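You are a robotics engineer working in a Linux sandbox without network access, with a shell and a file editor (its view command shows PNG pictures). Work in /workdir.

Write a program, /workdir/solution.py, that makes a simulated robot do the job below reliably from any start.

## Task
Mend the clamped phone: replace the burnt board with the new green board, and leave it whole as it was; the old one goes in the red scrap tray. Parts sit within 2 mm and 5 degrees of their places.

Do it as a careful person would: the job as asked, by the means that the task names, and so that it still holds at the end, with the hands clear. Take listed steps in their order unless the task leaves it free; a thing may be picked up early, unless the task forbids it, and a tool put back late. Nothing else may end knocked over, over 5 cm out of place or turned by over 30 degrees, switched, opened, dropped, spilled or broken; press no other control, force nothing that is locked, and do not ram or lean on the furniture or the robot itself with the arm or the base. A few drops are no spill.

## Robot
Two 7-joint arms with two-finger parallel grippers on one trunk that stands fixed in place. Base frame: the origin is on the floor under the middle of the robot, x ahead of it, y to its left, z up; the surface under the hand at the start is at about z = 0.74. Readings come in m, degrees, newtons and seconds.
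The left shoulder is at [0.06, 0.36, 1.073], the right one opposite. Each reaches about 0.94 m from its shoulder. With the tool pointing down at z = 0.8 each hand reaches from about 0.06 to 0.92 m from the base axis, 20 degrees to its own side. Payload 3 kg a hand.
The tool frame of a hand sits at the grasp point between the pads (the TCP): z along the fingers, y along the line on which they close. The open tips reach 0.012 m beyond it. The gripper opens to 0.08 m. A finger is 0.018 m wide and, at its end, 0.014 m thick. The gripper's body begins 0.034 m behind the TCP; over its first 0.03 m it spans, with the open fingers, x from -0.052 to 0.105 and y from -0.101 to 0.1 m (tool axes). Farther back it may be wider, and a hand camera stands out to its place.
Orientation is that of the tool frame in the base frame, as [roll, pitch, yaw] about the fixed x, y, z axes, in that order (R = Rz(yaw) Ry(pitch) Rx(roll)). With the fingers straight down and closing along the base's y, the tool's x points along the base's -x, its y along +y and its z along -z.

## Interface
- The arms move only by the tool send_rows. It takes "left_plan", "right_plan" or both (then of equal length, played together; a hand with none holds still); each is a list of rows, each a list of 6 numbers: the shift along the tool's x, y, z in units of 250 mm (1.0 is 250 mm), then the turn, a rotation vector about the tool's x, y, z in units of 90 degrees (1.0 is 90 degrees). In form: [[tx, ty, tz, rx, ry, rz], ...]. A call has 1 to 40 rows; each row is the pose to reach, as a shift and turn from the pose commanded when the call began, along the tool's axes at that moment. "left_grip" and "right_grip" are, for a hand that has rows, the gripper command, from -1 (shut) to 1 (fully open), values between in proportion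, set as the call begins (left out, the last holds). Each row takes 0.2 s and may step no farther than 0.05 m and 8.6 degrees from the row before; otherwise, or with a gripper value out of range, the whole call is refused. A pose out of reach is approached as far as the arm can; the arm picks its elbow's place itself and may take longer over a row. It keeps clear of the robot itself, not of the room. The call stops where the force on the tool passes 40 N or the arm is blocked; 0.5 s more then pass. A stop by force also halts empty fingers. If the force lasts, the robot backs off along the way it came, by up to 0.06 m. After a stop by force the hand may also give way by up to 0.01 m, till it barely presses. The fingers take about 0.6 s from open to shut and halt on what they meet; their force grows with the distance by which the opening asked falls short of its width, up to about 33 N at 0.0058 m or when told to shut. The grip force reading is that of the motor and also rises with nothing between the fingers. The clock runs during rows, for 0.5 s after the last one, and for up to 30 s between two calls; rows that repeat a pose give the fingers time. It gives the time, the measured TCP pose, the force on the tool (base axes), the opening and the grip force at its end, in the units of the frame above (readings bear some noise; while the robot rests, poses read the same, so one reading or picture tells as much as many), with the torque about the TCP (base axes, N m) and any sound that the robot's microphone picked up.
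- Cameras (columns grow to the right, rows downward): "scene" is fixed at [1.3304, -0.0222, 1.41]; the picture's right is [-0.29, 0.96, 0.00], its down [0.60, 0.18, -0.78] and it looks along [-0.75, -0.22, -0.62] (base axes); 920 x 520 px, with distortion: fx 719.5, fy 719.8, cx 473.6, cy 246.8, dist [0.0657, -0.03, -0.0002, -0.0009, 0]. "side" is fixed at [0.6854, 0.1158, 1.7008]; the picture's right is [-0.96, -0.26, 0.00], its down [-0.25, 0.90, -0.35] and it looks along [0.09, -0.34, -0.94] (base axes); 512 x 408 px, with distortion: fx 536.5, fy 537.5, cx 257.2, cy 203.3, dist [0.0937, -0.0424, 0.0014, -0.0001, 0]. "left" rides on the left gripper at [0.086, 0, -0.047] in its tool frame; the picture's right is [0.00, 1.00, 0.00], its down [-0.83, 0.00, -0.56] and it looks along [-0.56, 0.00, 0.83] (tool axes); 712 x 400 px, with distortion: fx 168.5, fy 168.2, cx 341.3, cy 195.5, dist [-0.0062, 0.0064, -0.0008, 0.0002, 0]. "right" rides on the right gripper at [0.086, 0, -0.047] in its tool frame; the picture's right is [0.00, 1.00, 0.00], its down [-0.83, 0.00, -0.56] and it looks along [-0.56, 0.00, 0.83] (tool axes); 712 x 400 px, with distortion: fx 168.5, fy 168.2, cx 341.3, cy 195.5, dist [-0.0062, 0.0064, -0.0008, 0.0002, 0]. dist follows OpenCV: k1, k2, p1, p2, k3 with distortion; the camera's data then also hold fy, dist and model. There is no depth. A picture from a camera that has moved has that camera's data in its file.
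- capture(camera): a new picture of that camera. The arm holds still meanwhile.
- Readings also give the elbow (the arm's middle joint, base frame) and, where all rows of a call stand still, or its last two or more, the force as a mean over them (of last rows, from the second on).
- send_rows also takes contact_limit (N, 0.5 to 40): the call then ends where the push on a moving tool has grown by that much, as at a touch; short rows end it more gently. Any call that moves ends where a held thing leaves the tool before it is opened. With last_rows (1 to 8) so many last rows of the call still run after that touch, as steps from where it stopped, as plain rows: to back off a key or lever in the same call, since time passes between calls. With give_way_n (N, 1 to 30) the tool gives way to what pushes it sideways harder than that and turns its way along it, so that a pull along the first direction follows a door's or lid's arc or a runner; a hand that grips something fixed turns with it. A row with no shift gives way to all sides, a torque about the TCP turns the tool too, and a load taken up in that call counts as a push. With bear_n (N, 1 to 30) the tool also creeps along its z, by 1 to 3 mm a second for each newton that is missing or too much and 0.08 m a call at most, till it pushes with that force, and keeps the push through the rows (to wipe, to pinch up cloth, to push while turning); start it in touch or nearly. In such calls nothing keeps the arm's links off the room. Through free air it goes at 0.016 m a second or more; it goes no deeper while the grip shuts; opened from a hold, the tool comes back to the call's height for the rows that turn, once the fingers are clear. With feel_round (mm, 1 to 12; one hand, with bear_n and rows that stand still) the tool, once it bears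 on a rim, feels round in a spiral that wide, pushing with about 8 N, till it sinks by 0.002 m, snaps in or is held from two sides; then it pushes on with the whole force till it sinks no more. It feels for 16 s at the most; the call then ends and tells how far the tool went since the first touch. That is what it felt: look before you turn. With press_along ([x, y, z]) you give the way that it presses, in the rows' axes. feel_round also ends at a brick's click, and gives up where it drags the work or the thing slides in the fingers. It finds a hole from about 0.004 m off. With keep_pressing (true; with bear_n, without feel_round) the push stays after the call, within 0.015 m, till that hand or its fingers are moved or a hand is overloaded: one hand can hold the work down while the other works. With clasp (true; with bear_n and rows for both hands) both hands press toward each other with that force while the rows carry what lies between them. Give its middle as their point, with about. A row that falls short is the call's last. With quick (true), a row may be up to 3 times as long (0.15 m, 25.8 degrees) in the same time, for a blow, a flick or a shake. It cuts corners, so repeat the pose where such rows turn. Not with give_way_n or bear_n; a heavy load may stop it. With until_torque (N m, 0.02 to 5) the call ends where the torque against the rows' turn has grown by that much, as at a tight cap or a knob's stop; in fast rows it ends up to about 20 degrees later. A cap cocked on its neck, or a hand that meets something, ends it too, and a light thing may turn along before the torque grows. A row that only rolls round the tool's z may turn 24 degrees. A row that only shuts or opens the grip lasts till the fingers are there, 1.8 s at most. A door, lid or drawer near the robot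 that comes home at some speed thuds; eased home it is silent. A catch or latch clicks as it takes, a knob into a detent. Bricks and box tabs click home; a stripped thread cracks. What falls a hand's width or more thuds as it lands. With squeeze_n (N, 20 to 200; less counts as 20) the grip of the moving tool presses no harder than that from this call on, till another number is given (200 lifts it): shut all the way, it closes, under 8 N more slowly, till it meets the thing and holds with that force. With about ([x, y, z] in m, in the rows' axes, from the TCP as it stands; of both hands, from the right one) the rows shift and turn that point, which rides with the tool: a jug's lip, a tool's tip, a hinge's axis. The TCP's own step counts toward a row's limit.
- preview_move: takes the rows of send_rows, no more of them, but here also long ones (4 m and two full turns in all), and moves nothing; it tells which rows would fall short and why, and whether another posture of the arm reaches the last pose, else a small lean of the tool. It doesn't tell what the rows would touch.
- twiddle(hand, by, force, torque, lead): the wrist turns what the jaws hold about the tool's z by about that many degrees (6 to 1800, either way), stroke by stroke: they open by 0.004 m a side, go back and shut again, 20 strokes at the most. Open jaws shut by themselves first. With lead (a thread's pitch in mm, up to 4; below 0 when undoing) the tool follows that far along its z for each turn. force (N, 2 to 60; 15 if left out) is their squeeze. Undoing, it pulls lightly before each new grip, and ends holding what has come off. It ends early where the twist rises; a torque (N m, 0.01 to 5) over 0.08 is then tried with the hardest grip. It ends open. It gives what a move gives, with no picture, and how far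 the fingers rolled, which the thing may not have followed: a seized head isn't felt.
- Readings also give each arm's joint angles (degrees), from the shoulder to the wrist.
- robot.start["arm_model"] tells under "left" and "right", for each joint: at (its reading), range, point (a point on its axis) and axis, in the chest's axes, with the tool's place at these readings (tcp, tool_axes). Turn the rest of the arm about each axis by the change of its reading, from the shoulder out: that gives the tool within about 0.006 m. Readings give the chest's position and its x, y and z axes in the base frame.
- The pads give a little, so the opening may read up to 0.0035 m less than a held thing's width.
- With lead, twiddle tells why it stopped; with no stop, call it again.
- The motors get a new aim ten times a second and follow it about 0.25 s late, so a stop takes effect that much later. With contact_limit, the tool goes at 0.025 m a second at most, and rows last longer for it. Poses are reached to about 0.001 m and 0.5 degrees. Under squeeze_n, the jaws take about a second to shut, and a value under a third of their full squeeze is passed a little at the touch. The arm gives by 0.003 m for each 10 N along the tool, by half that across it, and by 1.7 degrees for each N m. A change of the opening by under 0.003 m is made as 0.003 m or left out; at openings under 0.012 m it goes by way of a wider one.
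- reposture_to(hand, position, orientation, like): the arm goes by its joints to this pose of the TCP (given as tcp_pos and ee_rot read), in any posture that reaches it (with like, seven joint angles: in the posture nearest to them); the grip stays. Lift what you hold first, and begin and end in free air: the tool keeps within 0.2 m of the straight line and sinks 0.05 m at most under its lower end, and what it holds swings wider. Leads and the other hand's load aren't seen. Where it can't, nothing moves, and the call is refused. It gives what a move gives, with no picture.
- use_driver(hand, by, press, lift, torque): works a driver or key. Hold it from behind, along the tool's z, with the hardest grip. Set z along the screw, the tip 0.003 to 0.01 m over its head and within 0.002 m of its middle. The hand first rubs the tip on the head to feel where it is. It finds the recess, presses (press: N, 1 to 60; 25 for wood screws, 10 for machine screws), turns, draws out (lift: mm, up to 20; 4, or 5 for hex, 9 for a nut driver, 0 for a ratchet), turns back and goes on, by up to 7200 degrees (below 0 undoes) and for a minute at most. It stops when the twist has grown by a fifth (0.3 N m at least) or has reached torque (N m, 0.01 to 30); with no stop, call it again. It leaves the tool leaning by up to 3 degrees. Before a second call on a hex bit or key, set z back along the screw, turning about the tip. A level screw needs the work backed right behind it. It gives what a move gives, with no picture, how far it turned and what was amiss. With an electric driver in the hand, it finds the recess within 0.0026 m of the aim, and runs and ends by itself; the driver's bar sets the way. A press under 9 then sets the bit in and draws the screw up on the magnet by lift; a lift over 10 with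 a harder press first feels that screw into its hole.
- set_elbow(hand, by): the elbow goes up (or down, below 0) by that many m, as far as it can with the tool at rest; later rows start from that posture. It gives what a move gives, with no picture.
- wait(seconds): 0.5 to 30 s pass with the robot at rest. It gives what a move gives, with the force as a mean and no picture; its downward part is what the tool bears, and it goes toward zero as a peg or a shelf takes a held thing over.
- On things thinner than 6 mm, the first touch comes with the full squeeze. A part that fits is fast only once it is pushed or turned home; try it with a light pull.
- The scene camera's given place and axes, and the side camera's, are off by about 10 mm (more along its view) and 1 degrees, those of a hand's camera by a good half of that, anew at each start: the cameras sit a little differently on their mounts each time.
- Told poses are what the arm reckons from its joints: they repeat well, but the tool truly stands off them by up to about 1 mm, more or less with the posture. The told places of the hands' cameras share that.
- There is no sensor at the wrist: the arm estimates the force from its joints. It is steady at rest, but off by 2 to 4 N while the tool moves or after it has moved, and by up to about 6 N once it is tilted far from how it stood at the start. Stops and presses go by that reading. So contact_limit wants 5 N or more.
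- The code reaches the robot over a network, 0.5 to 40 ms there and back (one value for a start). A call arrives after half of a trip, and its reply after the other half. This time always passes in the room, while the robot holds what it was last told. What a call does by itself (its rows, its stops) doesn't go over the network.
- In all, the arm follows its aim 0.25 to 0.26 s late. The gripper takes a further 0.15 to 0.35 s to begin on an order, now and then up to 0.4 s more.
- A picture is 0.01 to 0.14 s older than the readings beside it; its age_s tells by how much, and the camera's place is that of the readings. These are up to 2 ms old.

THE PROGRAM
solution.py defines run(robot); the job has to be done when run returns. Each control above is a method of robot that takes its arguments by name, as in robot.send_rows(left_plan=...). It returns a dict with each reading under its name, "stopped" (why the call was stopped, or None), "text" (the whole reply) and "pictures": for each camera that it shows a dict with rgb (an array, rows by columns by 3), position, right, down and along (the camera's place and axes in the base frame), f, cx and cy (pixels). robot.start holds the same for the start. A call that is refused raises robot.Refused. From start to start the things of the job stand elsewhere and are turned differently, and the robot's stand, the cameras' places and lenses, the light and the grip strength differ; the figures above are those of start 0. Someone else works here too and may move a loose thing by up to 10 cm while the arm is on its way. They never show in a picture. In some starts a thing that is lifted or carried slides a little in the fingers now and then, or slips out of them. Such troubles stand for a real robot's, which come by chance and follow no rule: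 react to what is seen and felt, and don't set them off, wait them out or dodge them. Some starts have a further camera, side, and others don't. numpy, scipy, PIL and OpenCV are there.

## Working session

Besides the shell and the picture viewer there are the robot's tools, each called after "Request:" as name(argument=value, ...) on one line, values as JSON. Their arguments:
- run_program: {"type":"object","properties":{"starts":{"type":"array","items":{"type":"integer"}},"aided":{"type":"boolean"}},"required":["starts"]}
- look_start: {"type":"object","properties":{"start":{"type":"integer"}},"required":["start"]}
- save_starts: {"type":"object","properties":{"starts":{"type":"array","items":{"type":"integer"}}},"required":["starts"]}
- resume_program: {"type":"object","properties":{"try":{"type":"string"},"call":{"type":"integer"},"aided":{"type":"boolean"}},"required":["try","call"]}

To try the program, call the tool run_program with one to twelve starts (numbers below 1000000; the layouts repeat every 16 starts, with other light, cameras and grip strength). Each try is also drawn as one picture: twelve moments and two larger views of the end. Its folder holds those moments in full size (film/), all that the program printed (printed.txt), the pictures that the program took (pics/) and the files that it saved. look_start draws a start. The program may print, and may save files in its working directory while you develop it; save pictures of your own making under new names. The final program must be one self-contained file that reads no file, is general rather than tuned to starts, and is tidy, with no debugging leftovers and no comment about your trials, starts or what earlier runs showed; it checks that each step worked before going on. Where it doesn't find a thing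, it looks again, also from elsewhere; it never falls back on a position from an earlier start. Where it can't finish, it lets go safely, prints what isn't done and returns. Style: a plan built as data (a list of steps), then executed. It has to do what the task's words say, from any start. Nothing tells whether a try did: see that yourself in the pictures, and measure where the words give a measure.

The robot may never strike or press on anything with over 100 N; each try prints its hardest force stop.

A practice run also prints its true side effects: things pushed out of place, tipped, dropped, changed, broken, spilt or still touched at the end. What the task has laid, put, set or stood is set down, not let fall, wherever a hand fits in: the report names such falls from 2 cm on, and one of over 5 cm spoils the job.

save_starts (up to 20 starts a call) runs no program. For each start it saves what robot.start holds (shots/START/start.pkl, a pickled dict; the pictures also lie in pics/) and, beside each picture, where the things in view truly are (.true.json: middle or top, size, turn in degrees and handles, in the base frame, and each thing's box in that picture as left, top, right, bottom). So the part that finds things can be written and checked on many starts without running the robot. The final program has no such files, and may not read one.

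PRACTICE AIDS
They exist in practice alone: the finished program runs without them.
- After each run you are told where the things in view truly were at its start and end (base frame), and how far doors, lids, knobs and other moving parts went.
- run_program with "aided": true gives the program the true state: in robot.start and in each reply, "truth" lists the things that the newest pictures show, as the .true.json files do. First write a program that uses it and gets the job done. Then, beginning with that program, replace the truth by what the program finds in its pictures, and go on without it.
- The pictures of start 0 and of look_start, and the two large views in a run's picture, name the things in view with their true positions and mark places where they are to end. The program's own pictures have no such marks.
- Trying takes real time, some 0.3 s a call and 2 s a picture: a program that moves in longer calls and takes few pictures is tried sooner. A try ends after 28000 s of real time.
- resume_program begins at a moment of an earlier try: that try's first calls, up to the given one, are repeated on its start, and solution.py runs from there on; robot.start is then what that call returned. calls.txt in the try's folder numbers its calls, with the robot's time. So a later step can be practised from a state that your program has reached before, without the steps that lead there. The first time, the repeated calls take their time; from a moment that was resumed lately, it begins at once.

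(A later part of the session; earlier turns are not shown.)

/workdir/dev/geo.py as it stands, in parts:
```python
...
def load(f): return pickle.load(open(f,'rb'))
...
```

```bash
cd /workdir && cat src/h_sight.py dev/hook.py dev/drops.py dev/v.py t2.py
```

```text
# ------------------------------------------------------------------ finding and measuring things

ALL_ROUND = range(0, 360, 10)
SURE = 0.5


def best(results):
    return max(results, key=lambda result: result[1], default=(None, 0.0))


def find_phone(view, near, radius, turns):
    """The phone's pose by one picture of a camera that may be a centimetre or two off its told place."""
    top = PHONE.faces[0]
    planes = [raised(near @ top.pose, z * MM) for z in (-16, -8, 0, 8, 16)]
    results = []
    for phone, _ in top.search(view, planes, radius, turns, keep=2):
        cover, _ = fit(COVER.drawing, phone @ COVER.seat, [view], spread(5, 5, 8, 1, 1, 4), (6, 4, 2.5))
        results.append(fit(PHONE.drawing, cover @ inverse(COVER.seat), [view], spread(5, 5, 5, 2, 2, 3), (1.5,) * 3))
    return best(results)


def calibrate(views, sightings, height=None):
    """Sets the camera's seat so that its sightings of the phone agree, and gives the phone's pose.

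    Pictures from above can't tell the camera's height from the phone's, so the latter may be given.
    """
    marks = lattice(-45, 45, -20, 20, PHONE.size[2], 90)
    first = levelled(sightings[0]) if height is None else at_height(levelled(sightings[0]), height)
    leeway = spread(30, 30, 30 if height is None else 0.01, 0.03, 0.03, 10)
    pixels = [view.project(place_points(pose, marks)) for view, pose in zip(views, sightings)]

    def misses(step):
        points = place_points(first @ nudge(step[:6]), marks)
        return np.concatenate([(view.project(points, view.told @ nudge(step[6:])) - seen).ravel()
                               for view, seen in zip(views, pixels)] + [0.2 * step / np.r_[leeway, MOUNT]])

    step = least_squares(misses, np.zeros(12), x_scale=MM, loss="soft_l1").x
    views[0].camera.mount = nudge(step[6:])
    return fit(PHONE.drawing, first @ nudge(step[:6]), views, leeway, (1.5,) * 3, calibrate=True)


def refine(bench, thing, guess, views, reaches=(5, 3, 2, 1.5)):
    """Fits a thing near guess and gives its pose and score; one that lies almost level is taken as level."""
    solids = bench.solids([thing]) if thing is not TRAY else []
    solids = [solid for solid in solids if thing is not COVER or solid[0][2, 3] > guess[2, 3] + 0.012]
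    pose, score = fit(thing.drawing, guess, views, spread(6, 6, 6, 8, 8, 8), reaches, solids)
    if slope(pose) < (5 if thing is TRAY else 2):
        pose, score = fit(thing.drawing, levelled(pose), views, LYING, (1.5, 1.5), solids)
    return pose, score


def measure(bench, thing, guess, views):
    """Refines a guess, and the poses that look much like it, and gives the best."""
    if thing is not KEYPAD or face_down(guess):
        return best(refine(bench, thing, guess @ turn("z", degrees), views) for degrees in (0, 180))
    results = [refine(bench, thing, guess, views)]
    results += [refine(bench, thing, results[0][0] @ mixup, views, (3, 2, 1.5)) for mixup in KEY_MIXUPS]
    return max(results, key=lambda result: result[1] + red_key(result[0], views))


def merit(bench, thing, pose, score, views):
    """How far to believe a fit: the colours must agree, better than for a like part, and it must rest on something."""
    for other in PARTS:
        if other is not thing and abs(other.size[0] - thing.size[0]) < 2 and (face_down(pose) or other.drawing is thing.drawing):
            expected = other in bench.where and distance(bench.where[other], pose) < 0.012
            if other.misfit(pose, views) < (1.05 if expected else 0.8) * thing.misfit(pose, views):
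                return 0.0
    points = place_points(pose, thing.hull)
    gaps = (points[:, 2] - bench.ground(points, [thing], -0.002)) / MM
    rests = np.mean(gaps > -4 - thing.size[2]) ** 2 * (1.0 if gaps.min() < 6 else 0.6)
    return score ** 2 * max(thing.likeness(pose, views), 0.0) * rests


def weigh(bench, thing, guess, views):
    pose, score = measure(bench, thing, guess, views)
    return pose, merit(bench, thing, pose, score, views)


def resting_planes(bench, centre):
    """Where a fallen thing's upper face may lie, in groups with a radius: level, or leaning on the phone."""
    ground = at_height(level(centre, 0), bench.vice[2, 3])
    ramps = [bench.vice @ turn("z", side) @ shift(brink * MM, 0, 0.04) @ turn("y", degrees) @ shift(0.02)
             for side, brink in ((0, 66), (90, 26), (180, 66), (270, 26)) for degrees in (30, 58)]
    near = distance(ground, bench.vice) < 0.17
    return [([raised(ground, z * MM) for z in (-3, 10, 24, 38)], 0.15), (ramps if near else [], 0.07)]


def best_sides(bench, pose):
    """The two sides, as turns in the vice's frame, from which a thing's upper face shows best."""
    normal = (inverse(bench.vice) @ pose)[:3, 2] * (-1 if face_down(pose) else 1)
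    return sorted((0, 90, 180, 270), key=lambda way: way / 700 - normal @ turn("z", way)[:3, 0])[:2]


def hunt(bench, thing, views, places):
    """Matches for a thing on the given planes, either side up, with their merit; the best comes first."""
    results = []
    for face, view, (planes, radius) in product(thing.faces, views, places):
        facing = [plane for plane in planes if (inverse(plane) @ view.pose)[2, 3] > 0.4 * distance(plane, view.pose)]
        for guess, likeness in face.search(view, facing, radius, ALL_ROUND, keep=3):
            if likeness > 0.3:
                starts = [guess] if thing is TRAY else [guess, face.settle(guess, views)]
                results += [weigh(bench, thing, start, views) for start in starts]
    return sorted(results, key=lambda result: -result[1])


def in_hand(part, hold, view):
    """The part's pose in the tool's frame, looked for at hold and where it may have slid to, with its score."""
    drawing, leeway, results = part.drawing.moved(hold), spread(6, 1.5, 6, 0.5, 8, 0.5), []
    for along, down, pitch in product((0, -6, 6), (0, 4, 8, 12), (0, -7, 7)):
        guess = view.tool @ shift(along * MM, 0, down * MM) @ turn("y", pitch)
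        results.append(fit(drawing, guess, [view], leeway, (4, 2.5, 1.5, 1.5)))
        if results[-1][1] > 0.7:
            break
    tool, score = best(results)
    return inverse(view.tool) @ tool @ hold, score


# ---- dev instrumentation
import builtins, pickle, traceback, time as _time
Thing.__repr__ = lambda s: s.name
_log = open('log.txt', 'w'); _S = dict(n=0, job=None, truth=None, t=0, calls=0, hist=[])
def print(*a):
    builtins.print(*a, file=_log, flush=True)
    if str(a[0]).startswith(('Setback', 'Not done', 'CRASH')): builtins.print(str(a[0]).replace('Setback ', '')[:90])
def _v(a, b):
    d = difference(a, b); return ' '.join(f'{x:.1f}' for x in np.r_[d[:3] * 1000, np.degrees(d[3:])])
def _p(p): return 'None' if p is None else f'[{p[0,3]*1000:.1f} {p[1,3]*1000:.1f} {p[2,3]*1000:.1f} h{heading(p):.1f} t{tilt(p):.1f}]'
_NAMES = {'front cover': 'front cover', 'keypad': 'keypad', 'screen': 'small screen', 'burnt board': 'burnt board', 'new board': 'new green board', 'scrap tray': 'red scrap tray'}
def _truth(thing):
    for t in _S['truth'] or []:
        if t['name'] == _NAMES[thing.name]: return f"TRUE {t['centre']} foot {t['foot_top_z']} h{(t['yaw']+90)%360-180:.0f} t{t['tilt']}"
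    return ''
class _Robot:
    def __init__(s, r): s.r = r; s.start = r.start; s.Refused = r.Refused
    def __getattr__(s, name):
        def call(**kw):
            reply = getattr(s.r, name)(**kw); _S['calls'] += 1
            if name == 'capture': _S['truth'] = reply.get('truth')
            if name == 'preview_move' and 'fall short' in reply['text']: print('     preview', reply['text'][:150].replace('\n', ' '))
            _S['reply'] = reply; _S['el'] = min(_S.get('el', 0), reply.get('right_elbow', (0, 0))[1]); _S['why'] = ' '.join(l for l in reply['text'].split('\n') if 'out of reach' in l or 'stopped' in l)[:170]
            _S['t'] = reply.get('time', _S['t']); _S['heard'] = reply.get('heard')
            return reply
        return call
def _wrap(owner, name, after, before=None):
    old = owner[name] if isinstance(owner, dict) else getattr(owner, name)
    def new(*a, **k):
        if before: before(*a, **k)
        r = old(*a, **k)
        if after: after(r, *a, **k)
        return r
    if isinstance(owner, dict): owner[name] = new
    else: setattr(owner, name, new)
def _look(v, arm):
    _S['n'] += 1; job = _S['job']; v.name = f"v{_S['n']:03d}"
    st = dict(picture=v.picture, tool=v.tool, opening=v.opening, mount=arm.camera.mount, grey=arm.camera.grey, truth=_S['truth'],
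              part=arm.part and arm.part.name, hold=arm.hold, vice=job.bench.vice,
              where={k.name: p for k, p in job.bench.where.items()})
    pickle.dump(st, open(v.name + '.pkl', 'wb')); print(f"  look {v.name} call {_S['calls']} t {_S['t']}", _p(v.tool))
_wrap(Arm, 'look', _look)
_wrap(Arm, 'play', lambda r, arm, poses, opening=None, **k: print(f"    play {arm.side[0]} {len(poses)} to", _p(poses[-1]), 'e', _v(poses[-1], arm.pose), 'F', arm.force, 'w', arm.opening, 'j', round(arm.wrist), 'el', _S['reply'][arm.side + '_elbow'], r and _S['why'] or '', _S['heard'] or ''))
_g = globals()
_wrap(_g, 'find_phone', lambda r, *a: print('  find_phone', _p(r[0]), round(r[1], 2)))
_wrap(Job, 'find_phone_from_afar', lambda r, job: print('  afar', _p(r)))
_wrap(_g, 'calibrate', lambda r, views, *a: print('  calibrate', _p(r[0]), round(r[1], 2), 'mount', _v(np.eye(4), views[0].camera.mount)))
_wrap(_g, 'in_hand', lambda r, part, hold, view: print('  in_hand', part.name, _v(hold, r[0]), round(r[1], 2), _p(view.tool @ r[0]), _truth(part)))
def _hunted(r, bench, thing, *a):
    _S['quiet'] = False; seen = []
    for p, m in r:
        if len(seen) < 3 and all(distance(p, o) > .004 or angle(p, o) > 8 for o, _ in seen): seen.append((p, m))
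    print('  hunt', thing.name, *[f'{_p(p)} {m:.2f}' for p, m in seen], _truth(thing))
_wrap(_g, 'hunt', _hunted, lambda *a: _S.update(quiet=True))
_wrap(_g, 'measure', lambda r, bench, thing, guess, views, *a: _S.get('quiet') or print('   measure', thing.name, len(views), _p(r[0]), round(r[1], 2), 'm', round(merit(bench, thing, *r, views), 2), 'seat ' + _v(bench.seat(thing), r[0]) if distance(bench.seat(thing), r[0]) < .02 else '', _truth(thing)))
_wrap(Job, 'check_vice', lambda r, job: print('  vice', _p(job.bench.vice)))
_wrap(Job, '__init__', lambda r, job, robot: _S.update(job=job))
_wrap(Hand, 'choose_grasp', lambda r, hand, part: print(' GRASP', part.name, r))
_wrap(Hand, 'drag', None, lambda hand, part, steps=None: print(' DRAG', part.name, 'to goal' if steps else ''))
_wrap(Bench, 'way_out', lambda r, *a: print('  way_out', r and [tuple(int(round(x * 100)) for x in s[:2]) for s in r[2::3] + r[-1:]]))
for _o, _n in ((Job, 'seek'), (Job, 'turn_over'), (Job, 'regroup'), (Hand, 'set_down'), (Hand, 'insert')):
    _wrap(_o, _n, None, lambda *a, n=_n: print(' ' + n.upper()))
_run = run
def run(robot):
    t = _time.time()
    try: _run(_Robot(robot))
    except Exception: print('CRASH ' + traceback.format_exc()[-80:]); print(traceback.format_exc())
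    print('elbow', _S['el'], 'real', round(_time.time() - t), 'cpu', round(_time.process_time()))

# ---- dev: let parts go at random points of a carry
_rng = np.random.default_rng(int(np.abs(np.array(_time.time() * 1000)) % 2**31))
_S['drops'] = 0
_travel = Hand.travel
def _dropping(self, goal, opening=None, clearance=0.012):
    if self.part and self.camera.calibrated and distance(self.aim, goal) > 0.06 and _S['drops'] < 3 and _rng.random() < 0.3:
        count = math.ceil(max(1, distance(self.aim, goal) / 0.02, abs(self.spin(goal)) / 6, angle(self.aim, goal) / 6))
        route = self.bench.route(self.way_to(goal, count), self.outline(self.opening), clearance)
        near = np.array([np.linalg.norm((r[:2, 3] - self.bench.vice[:2, 3])) for r in route])
        w = np.where(near < 0.09, 4.0, 1.0); k = _rng.choice(len(route), p=w / w.sum()); k = max(0, k - 1)
        self.move(*route[:k + 1])
        _S['drops'] += 1; print('DROP', self.part.name, _p(self.pose @ self.hold))
        self.play(route[k:k + 3], self.opening + 0.008)
        raise Setback('dropped ' + self.part.name)
    return _travel(self, goal, opening, clearance)
Hand.travel = _dropping
import pickle, glob, json, sys, os
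for _f in sorted(glob.glob('/workdir/src/[a-e]_*.py')): exec(open(_f).read())
np.set_printoptions(suppress=True,precision=2,linewidth=150)
def loadv(f,cam):
    d=pickle.load(open(f,'rb')); v=View(d,cam,frame(d['R'],d['tcp']),d['w']); v.name=os.path.basename(f)[:-4]; v.truth=d.get('truth'); return v
def startcam(n,c='right'):
    return Camera(pickle.load(open(f'/workdir/shots/{n}/start.pkl','rb'))['pictures'][c])
def show(p): return f'{p[:3,3]*1000} h{heading(p):.2f} t{tilt(p):.2f}'
def panel(v,pose,hx=68,hy=32,res=0.1,z=0,drawing=None):
    X,Y=np.meshgrid(np.arange(-hx,hx,res),np.arange(hy,-hy,-res))
    uv=v.project(place_points(pose,np.stack([X,Y,np.full_like(X,z)],-1)*MM)).astype(np.float32)
    im=cv2.remap(v.rgb,uv,None,cv2.INTER_CUBIC); im=np.ascontiguousarray((np.clip(im/1.7,0,1)**0.8*255).astype(np.uint8)[:,:,::-1])
    for k in range(-300,301,10):
        x=int(round((k+hx)/res)); y=int(round((hy-k)/res))
        cv2.putText(im,str(k),(x-10,14),0,0.4,(0,255,255),1); cv2.putText(im,str(k),(2,y+4),0,0.4,(0,255,255),1)
        for j in range(-300,301,10): cv2.circle(im,(x,int(round((hy-j)/res))),1,(0,0,255),-1)
    return im
def cam0():
    cam=startcam(0); cam.mount=np.load('/workdir/dev/mount0.npy'); return cam
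def k0(cam,pat): return [loadv(f,cam) for f in sorted(glob.glob('/workdir/runs/012_start0/k_'+pat+'.pkl'))]
def gauge(name,outline,z,ch,look,pose,vs,when=FACE,reach=3,freez=True):
    off=0;dz=0
    out=[]
    for fz in ((False,True) if freez else (False,)):
      off=0;dz=0
      for it in range(4):
        def E(o,d): return edges((outline[0]+o*outline[1],outline[1]),z+d,ch,look,when)
        A=[];b=[];w=[]
        for v in vs:
            m=match(v,E(off,dz),pose,reach if it<2 else 1.5)
            if not m: continue
            r=m.misses(pose,v.camera.mount); p0=m.edges.point.copy()
            m.edges.point=p0+m.edges.out*1e-4; r1=m.misses(pose,v.camera.mount)
            m.edges.point=p0+UP*1e-4; r2=m.misses(pose,v.camera.mount)
            A.append(np.c_[r1-r,r2-r]*10); b.append(r); w.append(m.strength)
        if not A: print(name,'unseen'); return
        A=np.vstack(A);b=np.concatenate(b);w=np.concatenate(w); x=np.zeros(2)
        for k in range(5):
            ww=w/(1+((b+A@x)/(1.0 if it<2 else .5))**2); x=-np.linalg.solve(A.T@(ww[:,None]*A)+np.diag([1e-3,0.3 if fz else 1e9]),A.T@(ww*b))
        off+=x[0];dz+=x[1]
      base=np.mean(np.einsum('ij,ij->i',outline[0],outline[1]))
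      out.append(f'at {base+off:6.2f} z {z+dz:6.2f} rms {np.sqrt((w*(b+A@x)**2).sum()/(w.sum()+1e-9)):.2f} s {w.mean():.2f} n {len(w)}')
    print(f'{name:14s}',' | '.join(out))
def mrect(name,x0,x1,h,z,ch,look,pose,vs,c=3,**kw):
    gauge(name+' x0',line((x0,-h+c),(x0,h-c),(-1,0)),z,ch,look,pose,vs,**kw)
    gauge(name+' x1',line((x1,-h+c),(x1,h-c),(1,0)),z,ch,look,pose,vs,**kw)
    gauge(name+' y',joined([line((x0+c,s*h),(x1-c,s*h),(0,s)) for s in (-1,1)]),z,ch,look,pose,vs,**kw)
def overlay(v,items,crop=None,sc=2):
    im=cv2.resize((np.clip(v.rgb/1.7,0,1)**0.8*255).astype(np.uint8)[:,:,::-1],None,fx=sc,fy=sc,interpolation=cv2.INTER_CUBIC)
    for drawing,pose,*sol in items:
        m=match(v,drawing,pose,1.5,*sol)
        if not m: continue
        px=v.project(place_points(pose,m.edges.point)); r=m.misses(pose,v.camera.mount)
        for p,e,s in zip(px,r,m.strength):
            cv2.circle(im,tuple(np.round(((p+.5)*sc-.5)*4).astype(int)),4,(0,255,0) if s>.5 and abs(e)<.8 else (0,0,255),-1,cv2.LINE_AA,2)
    if crop: im=im[crop[1]*sc:crop[3]*sc,crop[0]*sc:crop[2]*sc]
    im=np.ascontiguousarray(im); cv2.putText(im,getattr(v,'name',''),(4,14),0,.5,(0,255,255),1); return im
def grid(ims,cols,out='/workdir/v.png'):
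    ims=list(ims)
    while len(ims)%cols: ims.append(np.zeros_like(ims[0]))
    cv2.imwrite(out,np.vstack([np.hstack(ims[i:i+cols]) for i in range(0,len(ims),cols)]))
def dstr(a,b):
    d=difference(a,b); return ' '.join(f'{x:5.1f}' for x in np.r_[d[:3]*1000,np.degrees(d[3:])])
RUNS={**{n:f'/workdir/runs/007_start{n}' for n in (1,2,3,4)},**{n:f'/workdir/runs/008_start{n}' for n in (5,6,7,8,9,10,11,12,13,14,15)}}
for _f in sorted(glob.glob('/workdir/src/[f-i]_*.py')): exec(open(_f).read())
THINGS={t.name:t for t in PARTS+(TRAY,)}
def lv(run,n):
    d=pickle.load(open(glob.glob(f'/workdir/runs/{run}*/v{n:03d}.pkl')[0],'rb')); cam=Camera.__new__(Camera); cam.mount=d['mount']; cam.grey=d['grey']
    v=View(d['picture'],cam,d['tool'],d['opening']); v.name=f'{run} v{n}'; v.d=d; v.truth=d['truth']
    if d['vice'] is not None:
        v.bench=Bench(); v.bench.vice=d['vice']; v.bench.where={THINGS[k]:p for k,p in d['where'].items()}
    return v
Thing.__repr__=lambda s:s.name
exec(open('/workdir/dev/v.py').read())
import time
v=lv('024_start27',30); b=v.bench
st=lambda g: np.linalg.norm(g[:2,3]-SHOULDERS['right'])
b.where={TRAY:b.where[TRAY]}
for p in (COVER,KEYPAD,SCREEN): b.where[p]=next(b.free_spots(p))
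print({k:(inverse(b.vice)@p)[:3,3].round(3).tolist() for k,p in b.where.items()})
for part,pose in ((NEW,level((.775,-.204,.755),90)@turn('x',-23)),(NEW,level((.775,-.204,.755),90)@turn('x',23)),(NEW,level((.752,-.204,.748),90)),(NEW,level((.752,-.204,.758),110)),(BURNT,level((.68,-.204,.76),90)@turn('x',20)),(KEYPAD,level((.79,.02,.74),90)),(KEYPAD,pickle.load(open('/tmp/true_018_start0_18.pkl','rb')))):
    old=dict(b.where); b.where[part]=pose; t=time.time()
    r=b.way_out(part,lambda g: st(g)<.76 and b.floor(part,g) is not None)
    print(part.name,round(time.time()-t,1),r and [tuple(int(round(x*100)) for x in s[:2]) for s in r]); b.where=old
```

```bash
cd /workdir && grep -v -E "preview|  look|  vice" runs/035_start57/log.txt | tail -70 | cut -c1-260
```

```text
  in_hand screen 0.1 0.1 0.4 2.0 0.0 0.0 0.86 [802.0 -186.6 799.8 h90.1 t41.4] TRUE [0.801, -0.187, 0.802] foot [0.784, 0.819] h90 t43
 SET_DOWN
    play r 63 to [707.3 -92.1 795.4 h-0.1 t135.1] e -0.2 0.3 0.3 -0.0 -0.0 0.0 F [-2.   1.1  1.2] w 0.0521 j 21 el [0.286, -0.1651, 1.205]  
  in_hand screen -0.5 -0.3 0.9 1.0 0.0 0.0 0.94 [715.7 -92.0 782.4 h-90.0 t0.9] TRUE [0.716, -0.093, 0.784] foot [0.782, 0.786] h-90 t0
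    play r 3 to [707.3 -92.1 790.3 h-0.1 t135.1] e -0.1 -0.1 -0.4 -0.0 -0.0 0.0 F [-1.9  1.5  0.6] w 0.0521 j 22 el [0.2881, -0.1659, 1.2039]  
    play r 9 to [707.3 -92.1 768.3 h-0.1 t135.1] e -0.6 0.3 0.1 -0.1 -0.0 0.0 F [-0.9  1.6  0.5] w 0.0521 j 23 el [0.2971, -0.1702, 1.193]  
    play r 2 to [707.3 -92.1 767.8 h-0.1 t135.1] e -0.1 0.2 -0.4 -0.0 -0.0 0.0 F [-1.1  1.6  0.6] w 0.0521 j 23 el [0.2971, -0.1702, 1.193]  
    play r 1 to [707.3 -92.1 767.8 h-0.1 t135.1] e -0.1 0.2 -0.4 -0.0 -0.0 0.0 F [-1.   1.5  0.6] w 0.0612 j 23 el [0.2971, -0.1702, 1.193]  
    play r 5 to [707.3 -92.1 783.8 h-0.1 t135.1] e -0.3 0.2 0.1 -0.0 -0.0 0.0 F [-1.6 -0.1  0.6] w 0.0612 j 21 el [0.291, -0.1694, 1.2009]  
    play r 3 to [707.3 -92.2 793.4 h-0.1 t135.1] e -0.2 0.3 -0.1 -0.0 -0.0 0.0 F [-1.6 -0.5  0.9] w 0.0612 j 20 el [0.2881, -0.1671, 1.206]  
    play r 20 to [716.0 -122.2 803.1 h90.0 t180.0] e 1.8 -0.6 2.3 -0.4 3.7 7.9 F [-1.4  0.4  0. ] w 0.0612 j -164 el [0.3711, -0.46, 1.069] right hand out of reach, approached as far as the arm can: row 17 (row 17: joint 7 at its end (1 is at the shoulder); sh
Setback (fit the screen): the arm stopped: out of reach
 REGROUP
    play r 4 to [715.4 -120.4 800.8 h82.1 t176.3] e 0.5 -0.1 -0.1 0.0 0.0 0.0 F [-1.3  0.6  0.2] w 0.0612 j -164 el [0.371, -0.46, 1.07]  
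    play l 4 to [579.6 331.1 1010.0 h-180.0 t179.9] e -0.2 -0.2 0.0 -0.0 -0.0 -0.0 F [-0.2 -0.4  0.8] w 0.08 j -48 el [0.1399, 0.356, 1.39]  
    play r 5 to [716.0 -122.2 803.1 h90.0 t180.0] e 2.0 -0.7 1.3 -0.4 3.7 7.9 F [-1.7  1.   0.7] w 0.0612 j -164 el [0.3688, -0.4631, 1.0509] right hand out of reach, approached as far as the arm can: row 2 (row 2: joint 7 at its end (1 is at the shoulder); sh
Setback (fit the screen): the arm stopped: out of reach
 REGROUP
    play r 4 to [715.3 -120.2 801.8 h82.1 t176.3] e 0.3 -0.1 -0.2 0.0 0.0 0.0 F [-1.6  0.9  1. ] w 0.0612 j -164 el [0.3691, -0.4619, 1.051]  
    play l 4 to [579.7 331.0 1010.0 h-180.0 t179.9] e -0.1 -0.1 0.1 -0.0 -0.0 -0.0 F [0.  0.1 0.6] w 0.08 j -48 el [0.1399, 0.356, 1.39]  
    play r 5 to [716.0 -122.2 803.1 h90.0 t180.0] e 2.3 -0.9 1.1 -0.4 3.7 7.9 F [-1.5  0.9  0.9] w 0.0612 j -164 el [0.3691, -0.4619, 1.051] right hand out of reach, approached as far as the arm can: row 2 (row 2: joint 7 at its end (1 is at the shoulder); sho
Setback (fit the screen): the arm stopped: out of reach
 REGROUP
    play r 4 to [715.1 -119.9 802.0 h82.1 t176.3] e 0.0 0.0 0.0 0.0 0.0 0.0 F [-1.5  0.9  1. ] w 0.0612 j -164 el [0.3691, -0.4619, 1.051]  
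    play l 4 to [579.7 331.0 1010.0 h-180.0 t179.9] e -0.1 -0.1 0.1 -0.0 -0.0 -0.0 F [-0.1 -0.1  0.6] w 0.08 j -48 el [0.1399, 0.356, 1.39]  
    play r 5 to [716.0 -122.2 803.1 h90.0 t180.0] e 2.3 -0.9 1.1 -0.4 3.7 7.9 F [-1.6  1.1  0.9] w 0.0612 j -164 el [0.3691, -0.4619, 1.051] right hand out of reach, approached as far as the arm can: row 2 (row 2: joint 7 at its end (1 is at the shoulder); sho
Setback (fit the screen): the arm stopped: out of reach
 REGROUP
    play r 4 to [715.1 -119.9 802.0 h82.1 t176.3] e 0.0 0.0 0.0 0.0 0.0 0.0 F [-1.6  1.   0.9] w 0.0612 j -164 el [0.3691, -0.4619, 1.051]  
    play l 4 to [579.7 331.0 1010.0 h-180.0 t179.9] e -0.1 -0.1 0.1 -0.0 -0.0 -0.0 F [-0.1 -0.1  0.7] w 0.08 j -48 el [0.1399, 0.356, 1.39]  
    play r 5 to [716.0 -122.2 803.1 h90.0 t180.0] e 2.3 -0.9 1.1 -0.4 3.7 7.9 F [-1.6  0.9  1. ] w 0.0612 j -164 el [0.3691, -0.4619, 1.051] right hand out of reach, approached as far as the arm can: row 2 (row 2: joint 7 at its end (1 is at the shoulder); sho
Setback (fit the screen): the arm stopped: out of reach
 REGROUP
    play r 4 to [715.1 -119.9 802.0 h82.1 t176.3] e 0.0 0.0 0.0 0.0 0.0 0.0 F [-1.5  0.9  1.1] w 0.0612 j -164 el [0.3691, -0.4619, 1.051]  
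    play l 4 to [579.8 330.9 1009.9 h-180.0 t179.9] e -0.0 -0.0 0.0 -0.0 -0.0 -0.0 F [-0.1  0.   0.7] w 0.08 j -48 el [0.1399, 0.356, 1.39]  
    play r 4 to [715.1 -119.9 852.0 h82.1 t176.3] e -0.2 0.4 0.3 0.0 0.0 0.0 F [ 0.1  1.  -0.4] w 0.0612 j -164 el [0.3691, -0.4641, 1.093]  
    play r 47 to [580.0 -331.2 1010.0 h180.0 t180.0] e -98.3 157.4 115.7 -4.4 0.5 167.5 F [-0.6  1.4 -0.6] w 0.0612 j -91 el [0.3369, -0.5201, 1.1369] stopped in row 15 (right hand): the arm was blocked (forearm on something outside); the commanded pose is now
Setback (let go and take the hand away): the arm stopped: stopped in row 15 (right hand): the arm was blocked (forearm on something outside); the commanded pose is now the measured one
 REGROUP
    play r 4 to [678.3 -173.8 894.3 h12.4 t177.0] e -0.0 0.1 -0.0 0.0 0.0 0.0 F [-0.6  1.4 -0.7] w 0.0612 j -91 el [0.3369, -0.5201, 1.1369]  
    play l 4 to [579.8 330.9 1009.9 h-180.0 t179.9] e -0.1 -0.0 0.0 -0.0 -0.0 -0.0 F [ 0.6 -0.2  0.4] w 0.08 j -48 el [0.1399, 0.356, 1.39]  
    play r 4 to [678.3 -173.9 944.3 h12.4 t177.0] e -0.1 0.8 0.7 0.0 -0.0 -0.2 F [-1.1  1.  -1. ] w 0.0612 j -92 el [0.3321, -0.5191, 1.157]  
    play r 36 to [580.0 -331.2 1010.0 h180.0 t180.0] e -96.7 154.8 64.9 -4.5 0.5 170.8 F [-0.3  1.  -1. ] w 0.0612 j -89 el [0.3308, -0.5211, 1.1601] stopped in row 3 (right hand): the arm was blocked (forearm on something outside); the commanded pose is now t
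Setback (let go and take the hand away): the arm stopped: stopped in row 3 (right hand): the arm was blocked (forearm on something outside); the commanded pose is now the measured one
 REGROUP
    play r 4 to [676.7 -176.4 945.1 h9.1 t177.0] e -0.0 0.0 0.1 0.0 -0.0 -0.1 F [-0.4  1.1 -0.9] w 0.0612 j -89 el [0.3308, -0.5211, 1.1601]  
    play l 4 to [579.8 330.9 1009.9 h-180.0 t179.9] e 0.0 0.1 0.0 -0.0 -0.0 -0.0 F [ 0.6 -0.6  0.6] w 0.08 j -48 el [0.1399, 0.356, 1.39]  
    play r 4 to [676.7 -176.4 995.0 h9.2 t177.0] e 0.1 0.5 0.4 0.0 0.0 -0.0 F [-2.2 -0.3 -0.1] w 0.0612 j -90 el [0.3261, -0.5159, 1.1802]  
    play r 35 to [580.0 -331.2 1010.0 h180.0 t180.0] e -93.1 149.1 14.2 -4.8 0.2 178.4 F [-1.   0.   0.4] w 0.0612 j -82 el [0.3219, -0.5201, 1.1852] stopped in row 4 (right hand): the arm was blocked (forearm on something outside); the commanded pose is now t
Setback (let go and take the hand away): the arm stopped: stopped in row 4 (right hand): the arm was blocked (forearm on something outside); the commanded pose is now the measured one
 REGROUP
    play r 4 to [673.1 -182.1 995.8 h1.5 t176.9] e -0.0 0.1 -0.0 0.0 -0.1 -0.1 F [-1.  -0.1  0.4] w 0.0612 j -82 el [0.3219, -0.5201, 1.1852]  
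    play l 4 to [579.8 330.9 1009.9 h-180.0 t179.9] e 0.0 -0.0 0.0 -0.0 -0.0 -0.0 F [ 0.4 -0.7  0.6] w 0.08 j -48 el [0.1399, 0.356, 1.39]  
    play r 4 to [673.1 -182.2 1045.8 h1.6 t177.0] e -0.2 0.2 0.3 -0.0 0.1 -0.0 F [-0.6  0.5 -0.8] w 0.0612 j -84 el [0.318, -0.5129, 1.203]  
    play r 34 to [580.0 -331.2 1010.0 h180.0 t180.0] e -86.7 140.6 -33.4 4.6 0.3 -170.0 F [-1.7 -0.3 -0.7] w 0.0612 j -72 el [0.3099, -0.5191, 1.211] stopped in row 5 (right hand): the arm was blocked (forearm on something outside); the commanded pose is now t
Setback (let go and take the hand away): the arm stopped: stopped in row 5 (right hand): the arm was blocked (forearm on something outside); the commanded pose is now the measured one
 REGROUP
    play r 4 to [666.7 -190.6 1043.4 h-9.9 t176.9] e -0.1 0.0 -0.0 0.0 -0.1 -0.1 F [-1.7 -0.2 -0.8] w 0.0612 j -73 el [0.3099, -0.5191, 1.211]  
    play l 4 to [579.8 330.9 1009.9 h-180.0 t179.9] e -0.1 0.3 0.1 -0.0 -0.0 -0.0 F [ 0.5 -1.2  0.3] w 0.08 j -48 el [0.1399, 0.356, 1.39]  
    play r 4 to [666.6 -190.6 1093.4 h-9.8 t177.0] e 0.4 0.1 -0.7 -0.0 0.1 -0.0 F [0.4 2.3 0.2] w 0.0612 j -74 el [0.3051, -0.507, 1.231]  
    play r 32 to [580.0 -331.2 1010.0 h180.0 t180.0] e -78.5 128.3 -75.8 3.9 1.0 -153.9 F [-0.8  0.3  0.6] w 0.0612 j -58 el [0.2959, -0.516, 1.2369] stopped in row 6 (right hand): the arm was blocked; the commanded pose is now the measured one 
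Setback (let go and take the hand away): the arm stopped: stopped in row 6 (right hand): the arm was blocked; the commanded pose is now the measured one
 REGROUP
    play r 4 to [658.5 -202.9 1085.8 h-26.1 t177.1] e 0.3 0.1 0.0 0.0 -0.1 -0.1 F [-0.9  0.2  0.5] w 0.0612 j -58 el [0.2959, -0.516, 1.2369]  
    play l 4 to [579.8 331.0 1009.9 h-180.0 t179.9] e -0.1 -0.2 -0.0 -0.0 -0.0 -0.0 F [ 0.1 -0.9  0.3] w 0.08 j -48 el [0.1399, 0.356, 1.39]  
    play r 4 to [658.7 -203.1 1135.8 h-26.0 t177.2] e -0.6 0.0 0.4 -0.0 0.0 0.0 F [-0.2  0.6  0.1] w 0.0612 j -60 el [0.2911, -0.5019, 1.2551]  
    play r 29 to [580.0 -331.2 1010.0 h180.0 t180.0] e -70.5 116.5 -113.8 3.1 1.0 -139.8 F [-0.5  0.6 -0.5] w 0.0612 j -46 el [0.2822, -0.5139, 1.257] stopped in row 5 (right hand): the arm was blocked (forearm on something outside); the commanded pose is now 
Setback (let go and take the hand away): the arm stopped: stopped in row 5 (right hand): the arm was blocked (forearm on something outside); the commanded pose is now the measured one
Not done: fit the screen; fit the keypad; put the cover on; press the cover home; take the hand away
elbow -0.5211 real 520 cpu 77
```

```bash
cd /workdir && grep -v -E "preview|  look|  vice" runs/035_start57/log.txt | tail -105 | head -40 | cut -c1-220; python3 - <<'E'
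import pickle
s=pickle.load(open('/workdir/shots/0/start.pkl','rb'))
import pprint
pprint.pprint(s['arm_model']['right'],width=200)
E
```

```text
   measure screen 1 [715.8 -101.7 747.2 h89.9 t0.0] 0.96 m 0.83  TRUE [0.716, -0.102, 0.75] foot [0.748, 0.752] h90 t0
 GRASP screen Grasp(way=0, x=0, higher=0, pitch=0, room=7)
    play r 6 to [715.8 -101.7 785.5 h89.9 t180.0] e 0.5 -0.1 0.2 0.2 0.0 0.2 F [0.3 0.4 0.2] w 0.0599 j 141 el [0.3041, -0.1848, 1.2011]  
    play r 4 to [715.7 -101.6 769.1 h89.9 t180.0] e 0.4 0.3 -0.5 0.2 0.0 0.2 F [-0.7  0.   1. ] w 0.0599 j 141 el [0.3079, -0.1839, 1.1909]  
    play r 5 to [715.7 -101.6 759.6 h89.9 t180.0] e 0.2 0.2 -0.6 0.0 0.0 -0.2 F [-2.1  0.4  3.2] w 0.0599 j 141 el [0.3107, -0.1842, 1.1859]  
    play r 2 to [715.7 -101.6 760.4 h89.9 t180.0] e 0.1 0.3 0.1 0.0 -0.0 -0.1 F [-1.5  0.7  1.2] w 0.0599 j 141 el [0.311, -0.1829, 1.186]  
    play r 1 to [715.7 -101.6 760.4 h89.9 t180.0] e 0.1 -0.2 0.0 0.0 -0.0 -0.1 F [-1.6  0.7  1.1] w 0.0448 j 141 el [0.3102, -0.1831, 1.1861]  
    play r 7 to [715.7 -101.6 772.4 h89.9 t180.0] e -0.1 -0.4 -0.4 0.0 -0.0 -0.1 F [ 0.2  0.5 -0.4] w 0.0448 j 141 el [0.307, -0.1839, 1.194]  
    play r 3 to [715.6 -101.6 792.5 h89.9 t180.0] e -0.5 0.4 -0.2 0.0 -0.0 -0.1 F [-0.5 -0.1  0.7] w 0.0448 j 141 el [0.303, -0.186, 1.2059]  
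    play r 4 to [715.6 -101.6 792.5 h89.9 t180.0] e -0.5 0.3 -0.0 0.0 -0.0 -0.1 F [-0.5  0.   0.6] w 0.0448 j 141 el [0.303, -0.186, 1.2059]  
  in_hand screen 0.4 -0.0 -0.4 0.0 0.2 -0.0 0.94 [715.9 -101.8 779.9 h89.9 t0.2] TRUE [0.716, -0.103, 0.782] foot [0.78, 0.784] h90 t0
    play r 9 to [795.9 -187.3 815.5 h90.0 t180.0] e -0.4 -0.5 -0.0 0.0 0.0 0.0 F [0.  0.6 0.8] w 0.0448 j 136 el [0.346, -0.2338, 1.1691]  
DROP screen [795.4 -187.8 803.2 h89.9 t0.0]
    play r 3 to [822.6 -215.8 815.5 h90.1 t180.0] e 0.6 0.1 -0.4 0.1 0.0 0.1 F [-1.5 -0.3  0.9] w 0.0528 j 136 el [0.3618, -0.257, 1.14]  
Setback (fit the screen): dropped screen
 REGROUP
    play l 4 to [579.6 331.1 1010.0 h-180.0 t179.9] e 0.0 0.0 0.0 -0.0 -0.0 -0.0 F [ 0.1 -0.6  0.7] w 0.08 j -48 el [0.14, 0.3558, 1.3901]  
    play r 1 to [822.6 -215.8 815.5 h90.1 t180.0] e 0.5 -0.0 -0.2 0.0 0.0 0.1 F [-1.4 -0.3  0.7] w 0.0 j 136 el [0.362, -0.256, 1.141]  
    play r 4 to [822.6 -215.8 815.5 h90.1 t180.0] e 0.5 -0.0 -0.2 0.0 0.0 0.1 F [-1.4 -0.3  0.8] w 0.0 j 136 el [0.362, -0.256, 1.141]  
 SEEK
    play r 6 to [822.6 -215.3 868.2 h90.0 t180.0] e -0.3 0.3 -0.2 0.0 0.0 -0.0 F [0.  0.1 0.9] w 0.08 j 136 el [0.3552, -0.2579, 1.168]  
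    play r 18 to [822.6 -215.3 868.2 h180.0 t180.0] e -0.3 0.2 0.3 0.1 0.1 0.1 F [-1.   0.2  0.4] w 0.08 j 51 el [0.3589, -0.2781, 1.174]  
  hunt screen [801.8 -187.0 772.8 h90.2 t44.0] 0.53 [804.3 -182.5 777.1 h-176.8 t47.5] 0.16 [799.9 -183.9 769.9 h6.2 t49.9] 0.14 TRUE [0.8, -0.188, 0.775] foot [0.758, 0.792] h90 t43
    play r 5 to [821.8 -187.0 842.8 h180.0 t180.0] e -0.4 0.5 0.3 0.1 0.1 0.1 F [0.1 1.  0.5] w 0.08 j 53 el [0.363, -0.2679, 1.1531]  
    play r 18 to [801.8 -207.0 842.8 h90.0 t180.0] e 0.1 0.3 0.1 -0.2 0.2 -0.0 F [ 0.3  1.9 -0.3] w 0.08 j 134 el [0.344, -0.2399, 1.1801]  
   measure screen 2 [801.8 -186.6 773.6 h90.2 t43.9] 0.91 m 0.68  TRUE [0.8, -0.188, 0.775] foot [0.758, 0.792] h90 t43
  hunt screen [801.8 -186.6 773.6 h90.2 t43.9] 0.68 [801.8 -179.6 773.5 h-89.7 t44.0] 0.35 [804.1 -182.9 776.1 h-174.4 t48.2] 0.19 TRUE [0.8, -0.188, 0.775] foot [0.758, 0.792] h90 t43
 GRASP screen Grasp(way=90, x=0, higher=-3, pitch=-45, room=7)
    play r 19 to [799.3 -186.7 808.9 h-179.7 t178.9] e 0.4 -0.4 -0.0 0.3 -0.2 -0.2 F [ 0.  -0.6  1.1] w 0.0671 j 52 el [0.3578, -0.2648, 1.167]  
    play r 3 to [799.4 -186.8 796.3 h-179.9 t178.3] e 0.1 -0.5 -0.3 -0.2 -0.1 0.1 F [-0.1  0.1  0.2] w 0.0671 j 52 el [0.3609, -0.2661, 1.157]  
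    play r 4 to [799.2 -186.8 788.3 h-179.9 t178.3] e 0.5 -0.1 -0.4 -0.2 -0.1 0.1 F [ 0.2 -0.2  0.2] w 0.0671 j 52 el [0.362, -0.2662, 1.152]  
    play r 1 to [799.2 -186.8 788.3 h-179.9 t178.3] e 0.5 -0.0 -0.5 -0.2 -0.1 0.1 F [ 0.2 -0.2  0.3] w 0.0521 j 52 el [0.362, -0.2662, 1.152]  
    play r 7 to [799.2 -186.8 800.3 h-179.9 t178.3] e -0.3 -0.0 -0.1 -0.2 -0.1 0.1 F [-0.3  0.  -0.9] w 0.0521 j 53 el [0.3611, -0.2657, 1.159]  
    play r 3 to [799.3 -186.8 815.4 h-179.9 t178.4] e -0.0 -0.1 0.2 -0.1 -0.0 0.1 F [-0.5  0.8 -0.6] w 0.0521 j 53 el [0.358, -0.2668, 1.168]  
    play r 4 to [799.3 -186.8 815.4 h-179.9 t178.4] e -0.1 -0.0 0.1 -0.1 -0.0 0.1 F [-0.5  0.9 -0.7] w 0.0521 j 53 el [0.358, -0.2668, 1.168]  
  in_hand screen 0.1 0.1 0.4 2.0 0.0 0.0 0.86 [802.0 -186.6 799.8 h90.1 t41.4] TRUE [0.801, -0.187, 0.802] foot [0.784, 0.819] h90 t43
 SET_DOWN
    play r 63 to [707.3 -92.1 795.4 h-0.1 t135.1] e -0.2 0.3 0.3 -0.0 -0.0 0.0 F [-2.   1.1  1.2] w 0.0521 j 21 el [0.286, -0.1651, 1.205]  
  in_hand screen -0.5 -0.3 0.9 1.0 0.0 0.0 0.94 [715.7 -92.0 782.4 h-90.0 t0.9] TRUE [0.716, -0.093, 0.784] foot [0.782, 0.786] h-90 t0
    play r 3 to [707.3 -92.1 790.3 h-0.1 t135.1] e -0.1 -0.1 -0.4 -0.0 -0.0 0.0 F [-1.9  1.5  0.6] w 0.0521 j 22 el [0.2881, -0.1659, 1.2039]  
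{'at': [-3.65, -20.13, 0.68, 149.5, 0.29, 50.65, -3.15],
 'axis': [[0.0, 0.0, 1.0], [0.0637, 0.998, 0.0], [-0.3435, 0.0219, 0.9389], [0.0525, 0.9986, -0.0041], [0.7719, -0.0432, -0.6343], [0.0558, 0.9984, -0.0001], [-0.0002, -0.0001, -1.0]],
 'point': [[0.06, -0.36, 0.0], [0.06, -0.36, 0.0], [-0.0485, -0.3531, 0.2967], [0.0288, -0.357, 0.3251], [0.3775, -0.3761, 0.1453], [0.3775, -0.3761, 0.1453], [0.4653, -0.381, 0.0383]],
 'range': [[-164.0, 164.0], [-99.0, 99.0], [-164.0, 164.0], [6.0, 174.0], [-164.0, 164.0], [-33.0, 179.0], [-209.0, 119.0]],
 'slides': [False, False, False, False, False, False, False],
 'tcp': [0.4653, -0.381, -0.0617],
 'tool_axes': [[-1.0, 0.0008, 0.0002], [0.0008, 1.0, -0.0001], [-0.0002, -0.0001, -1.0]]}
```

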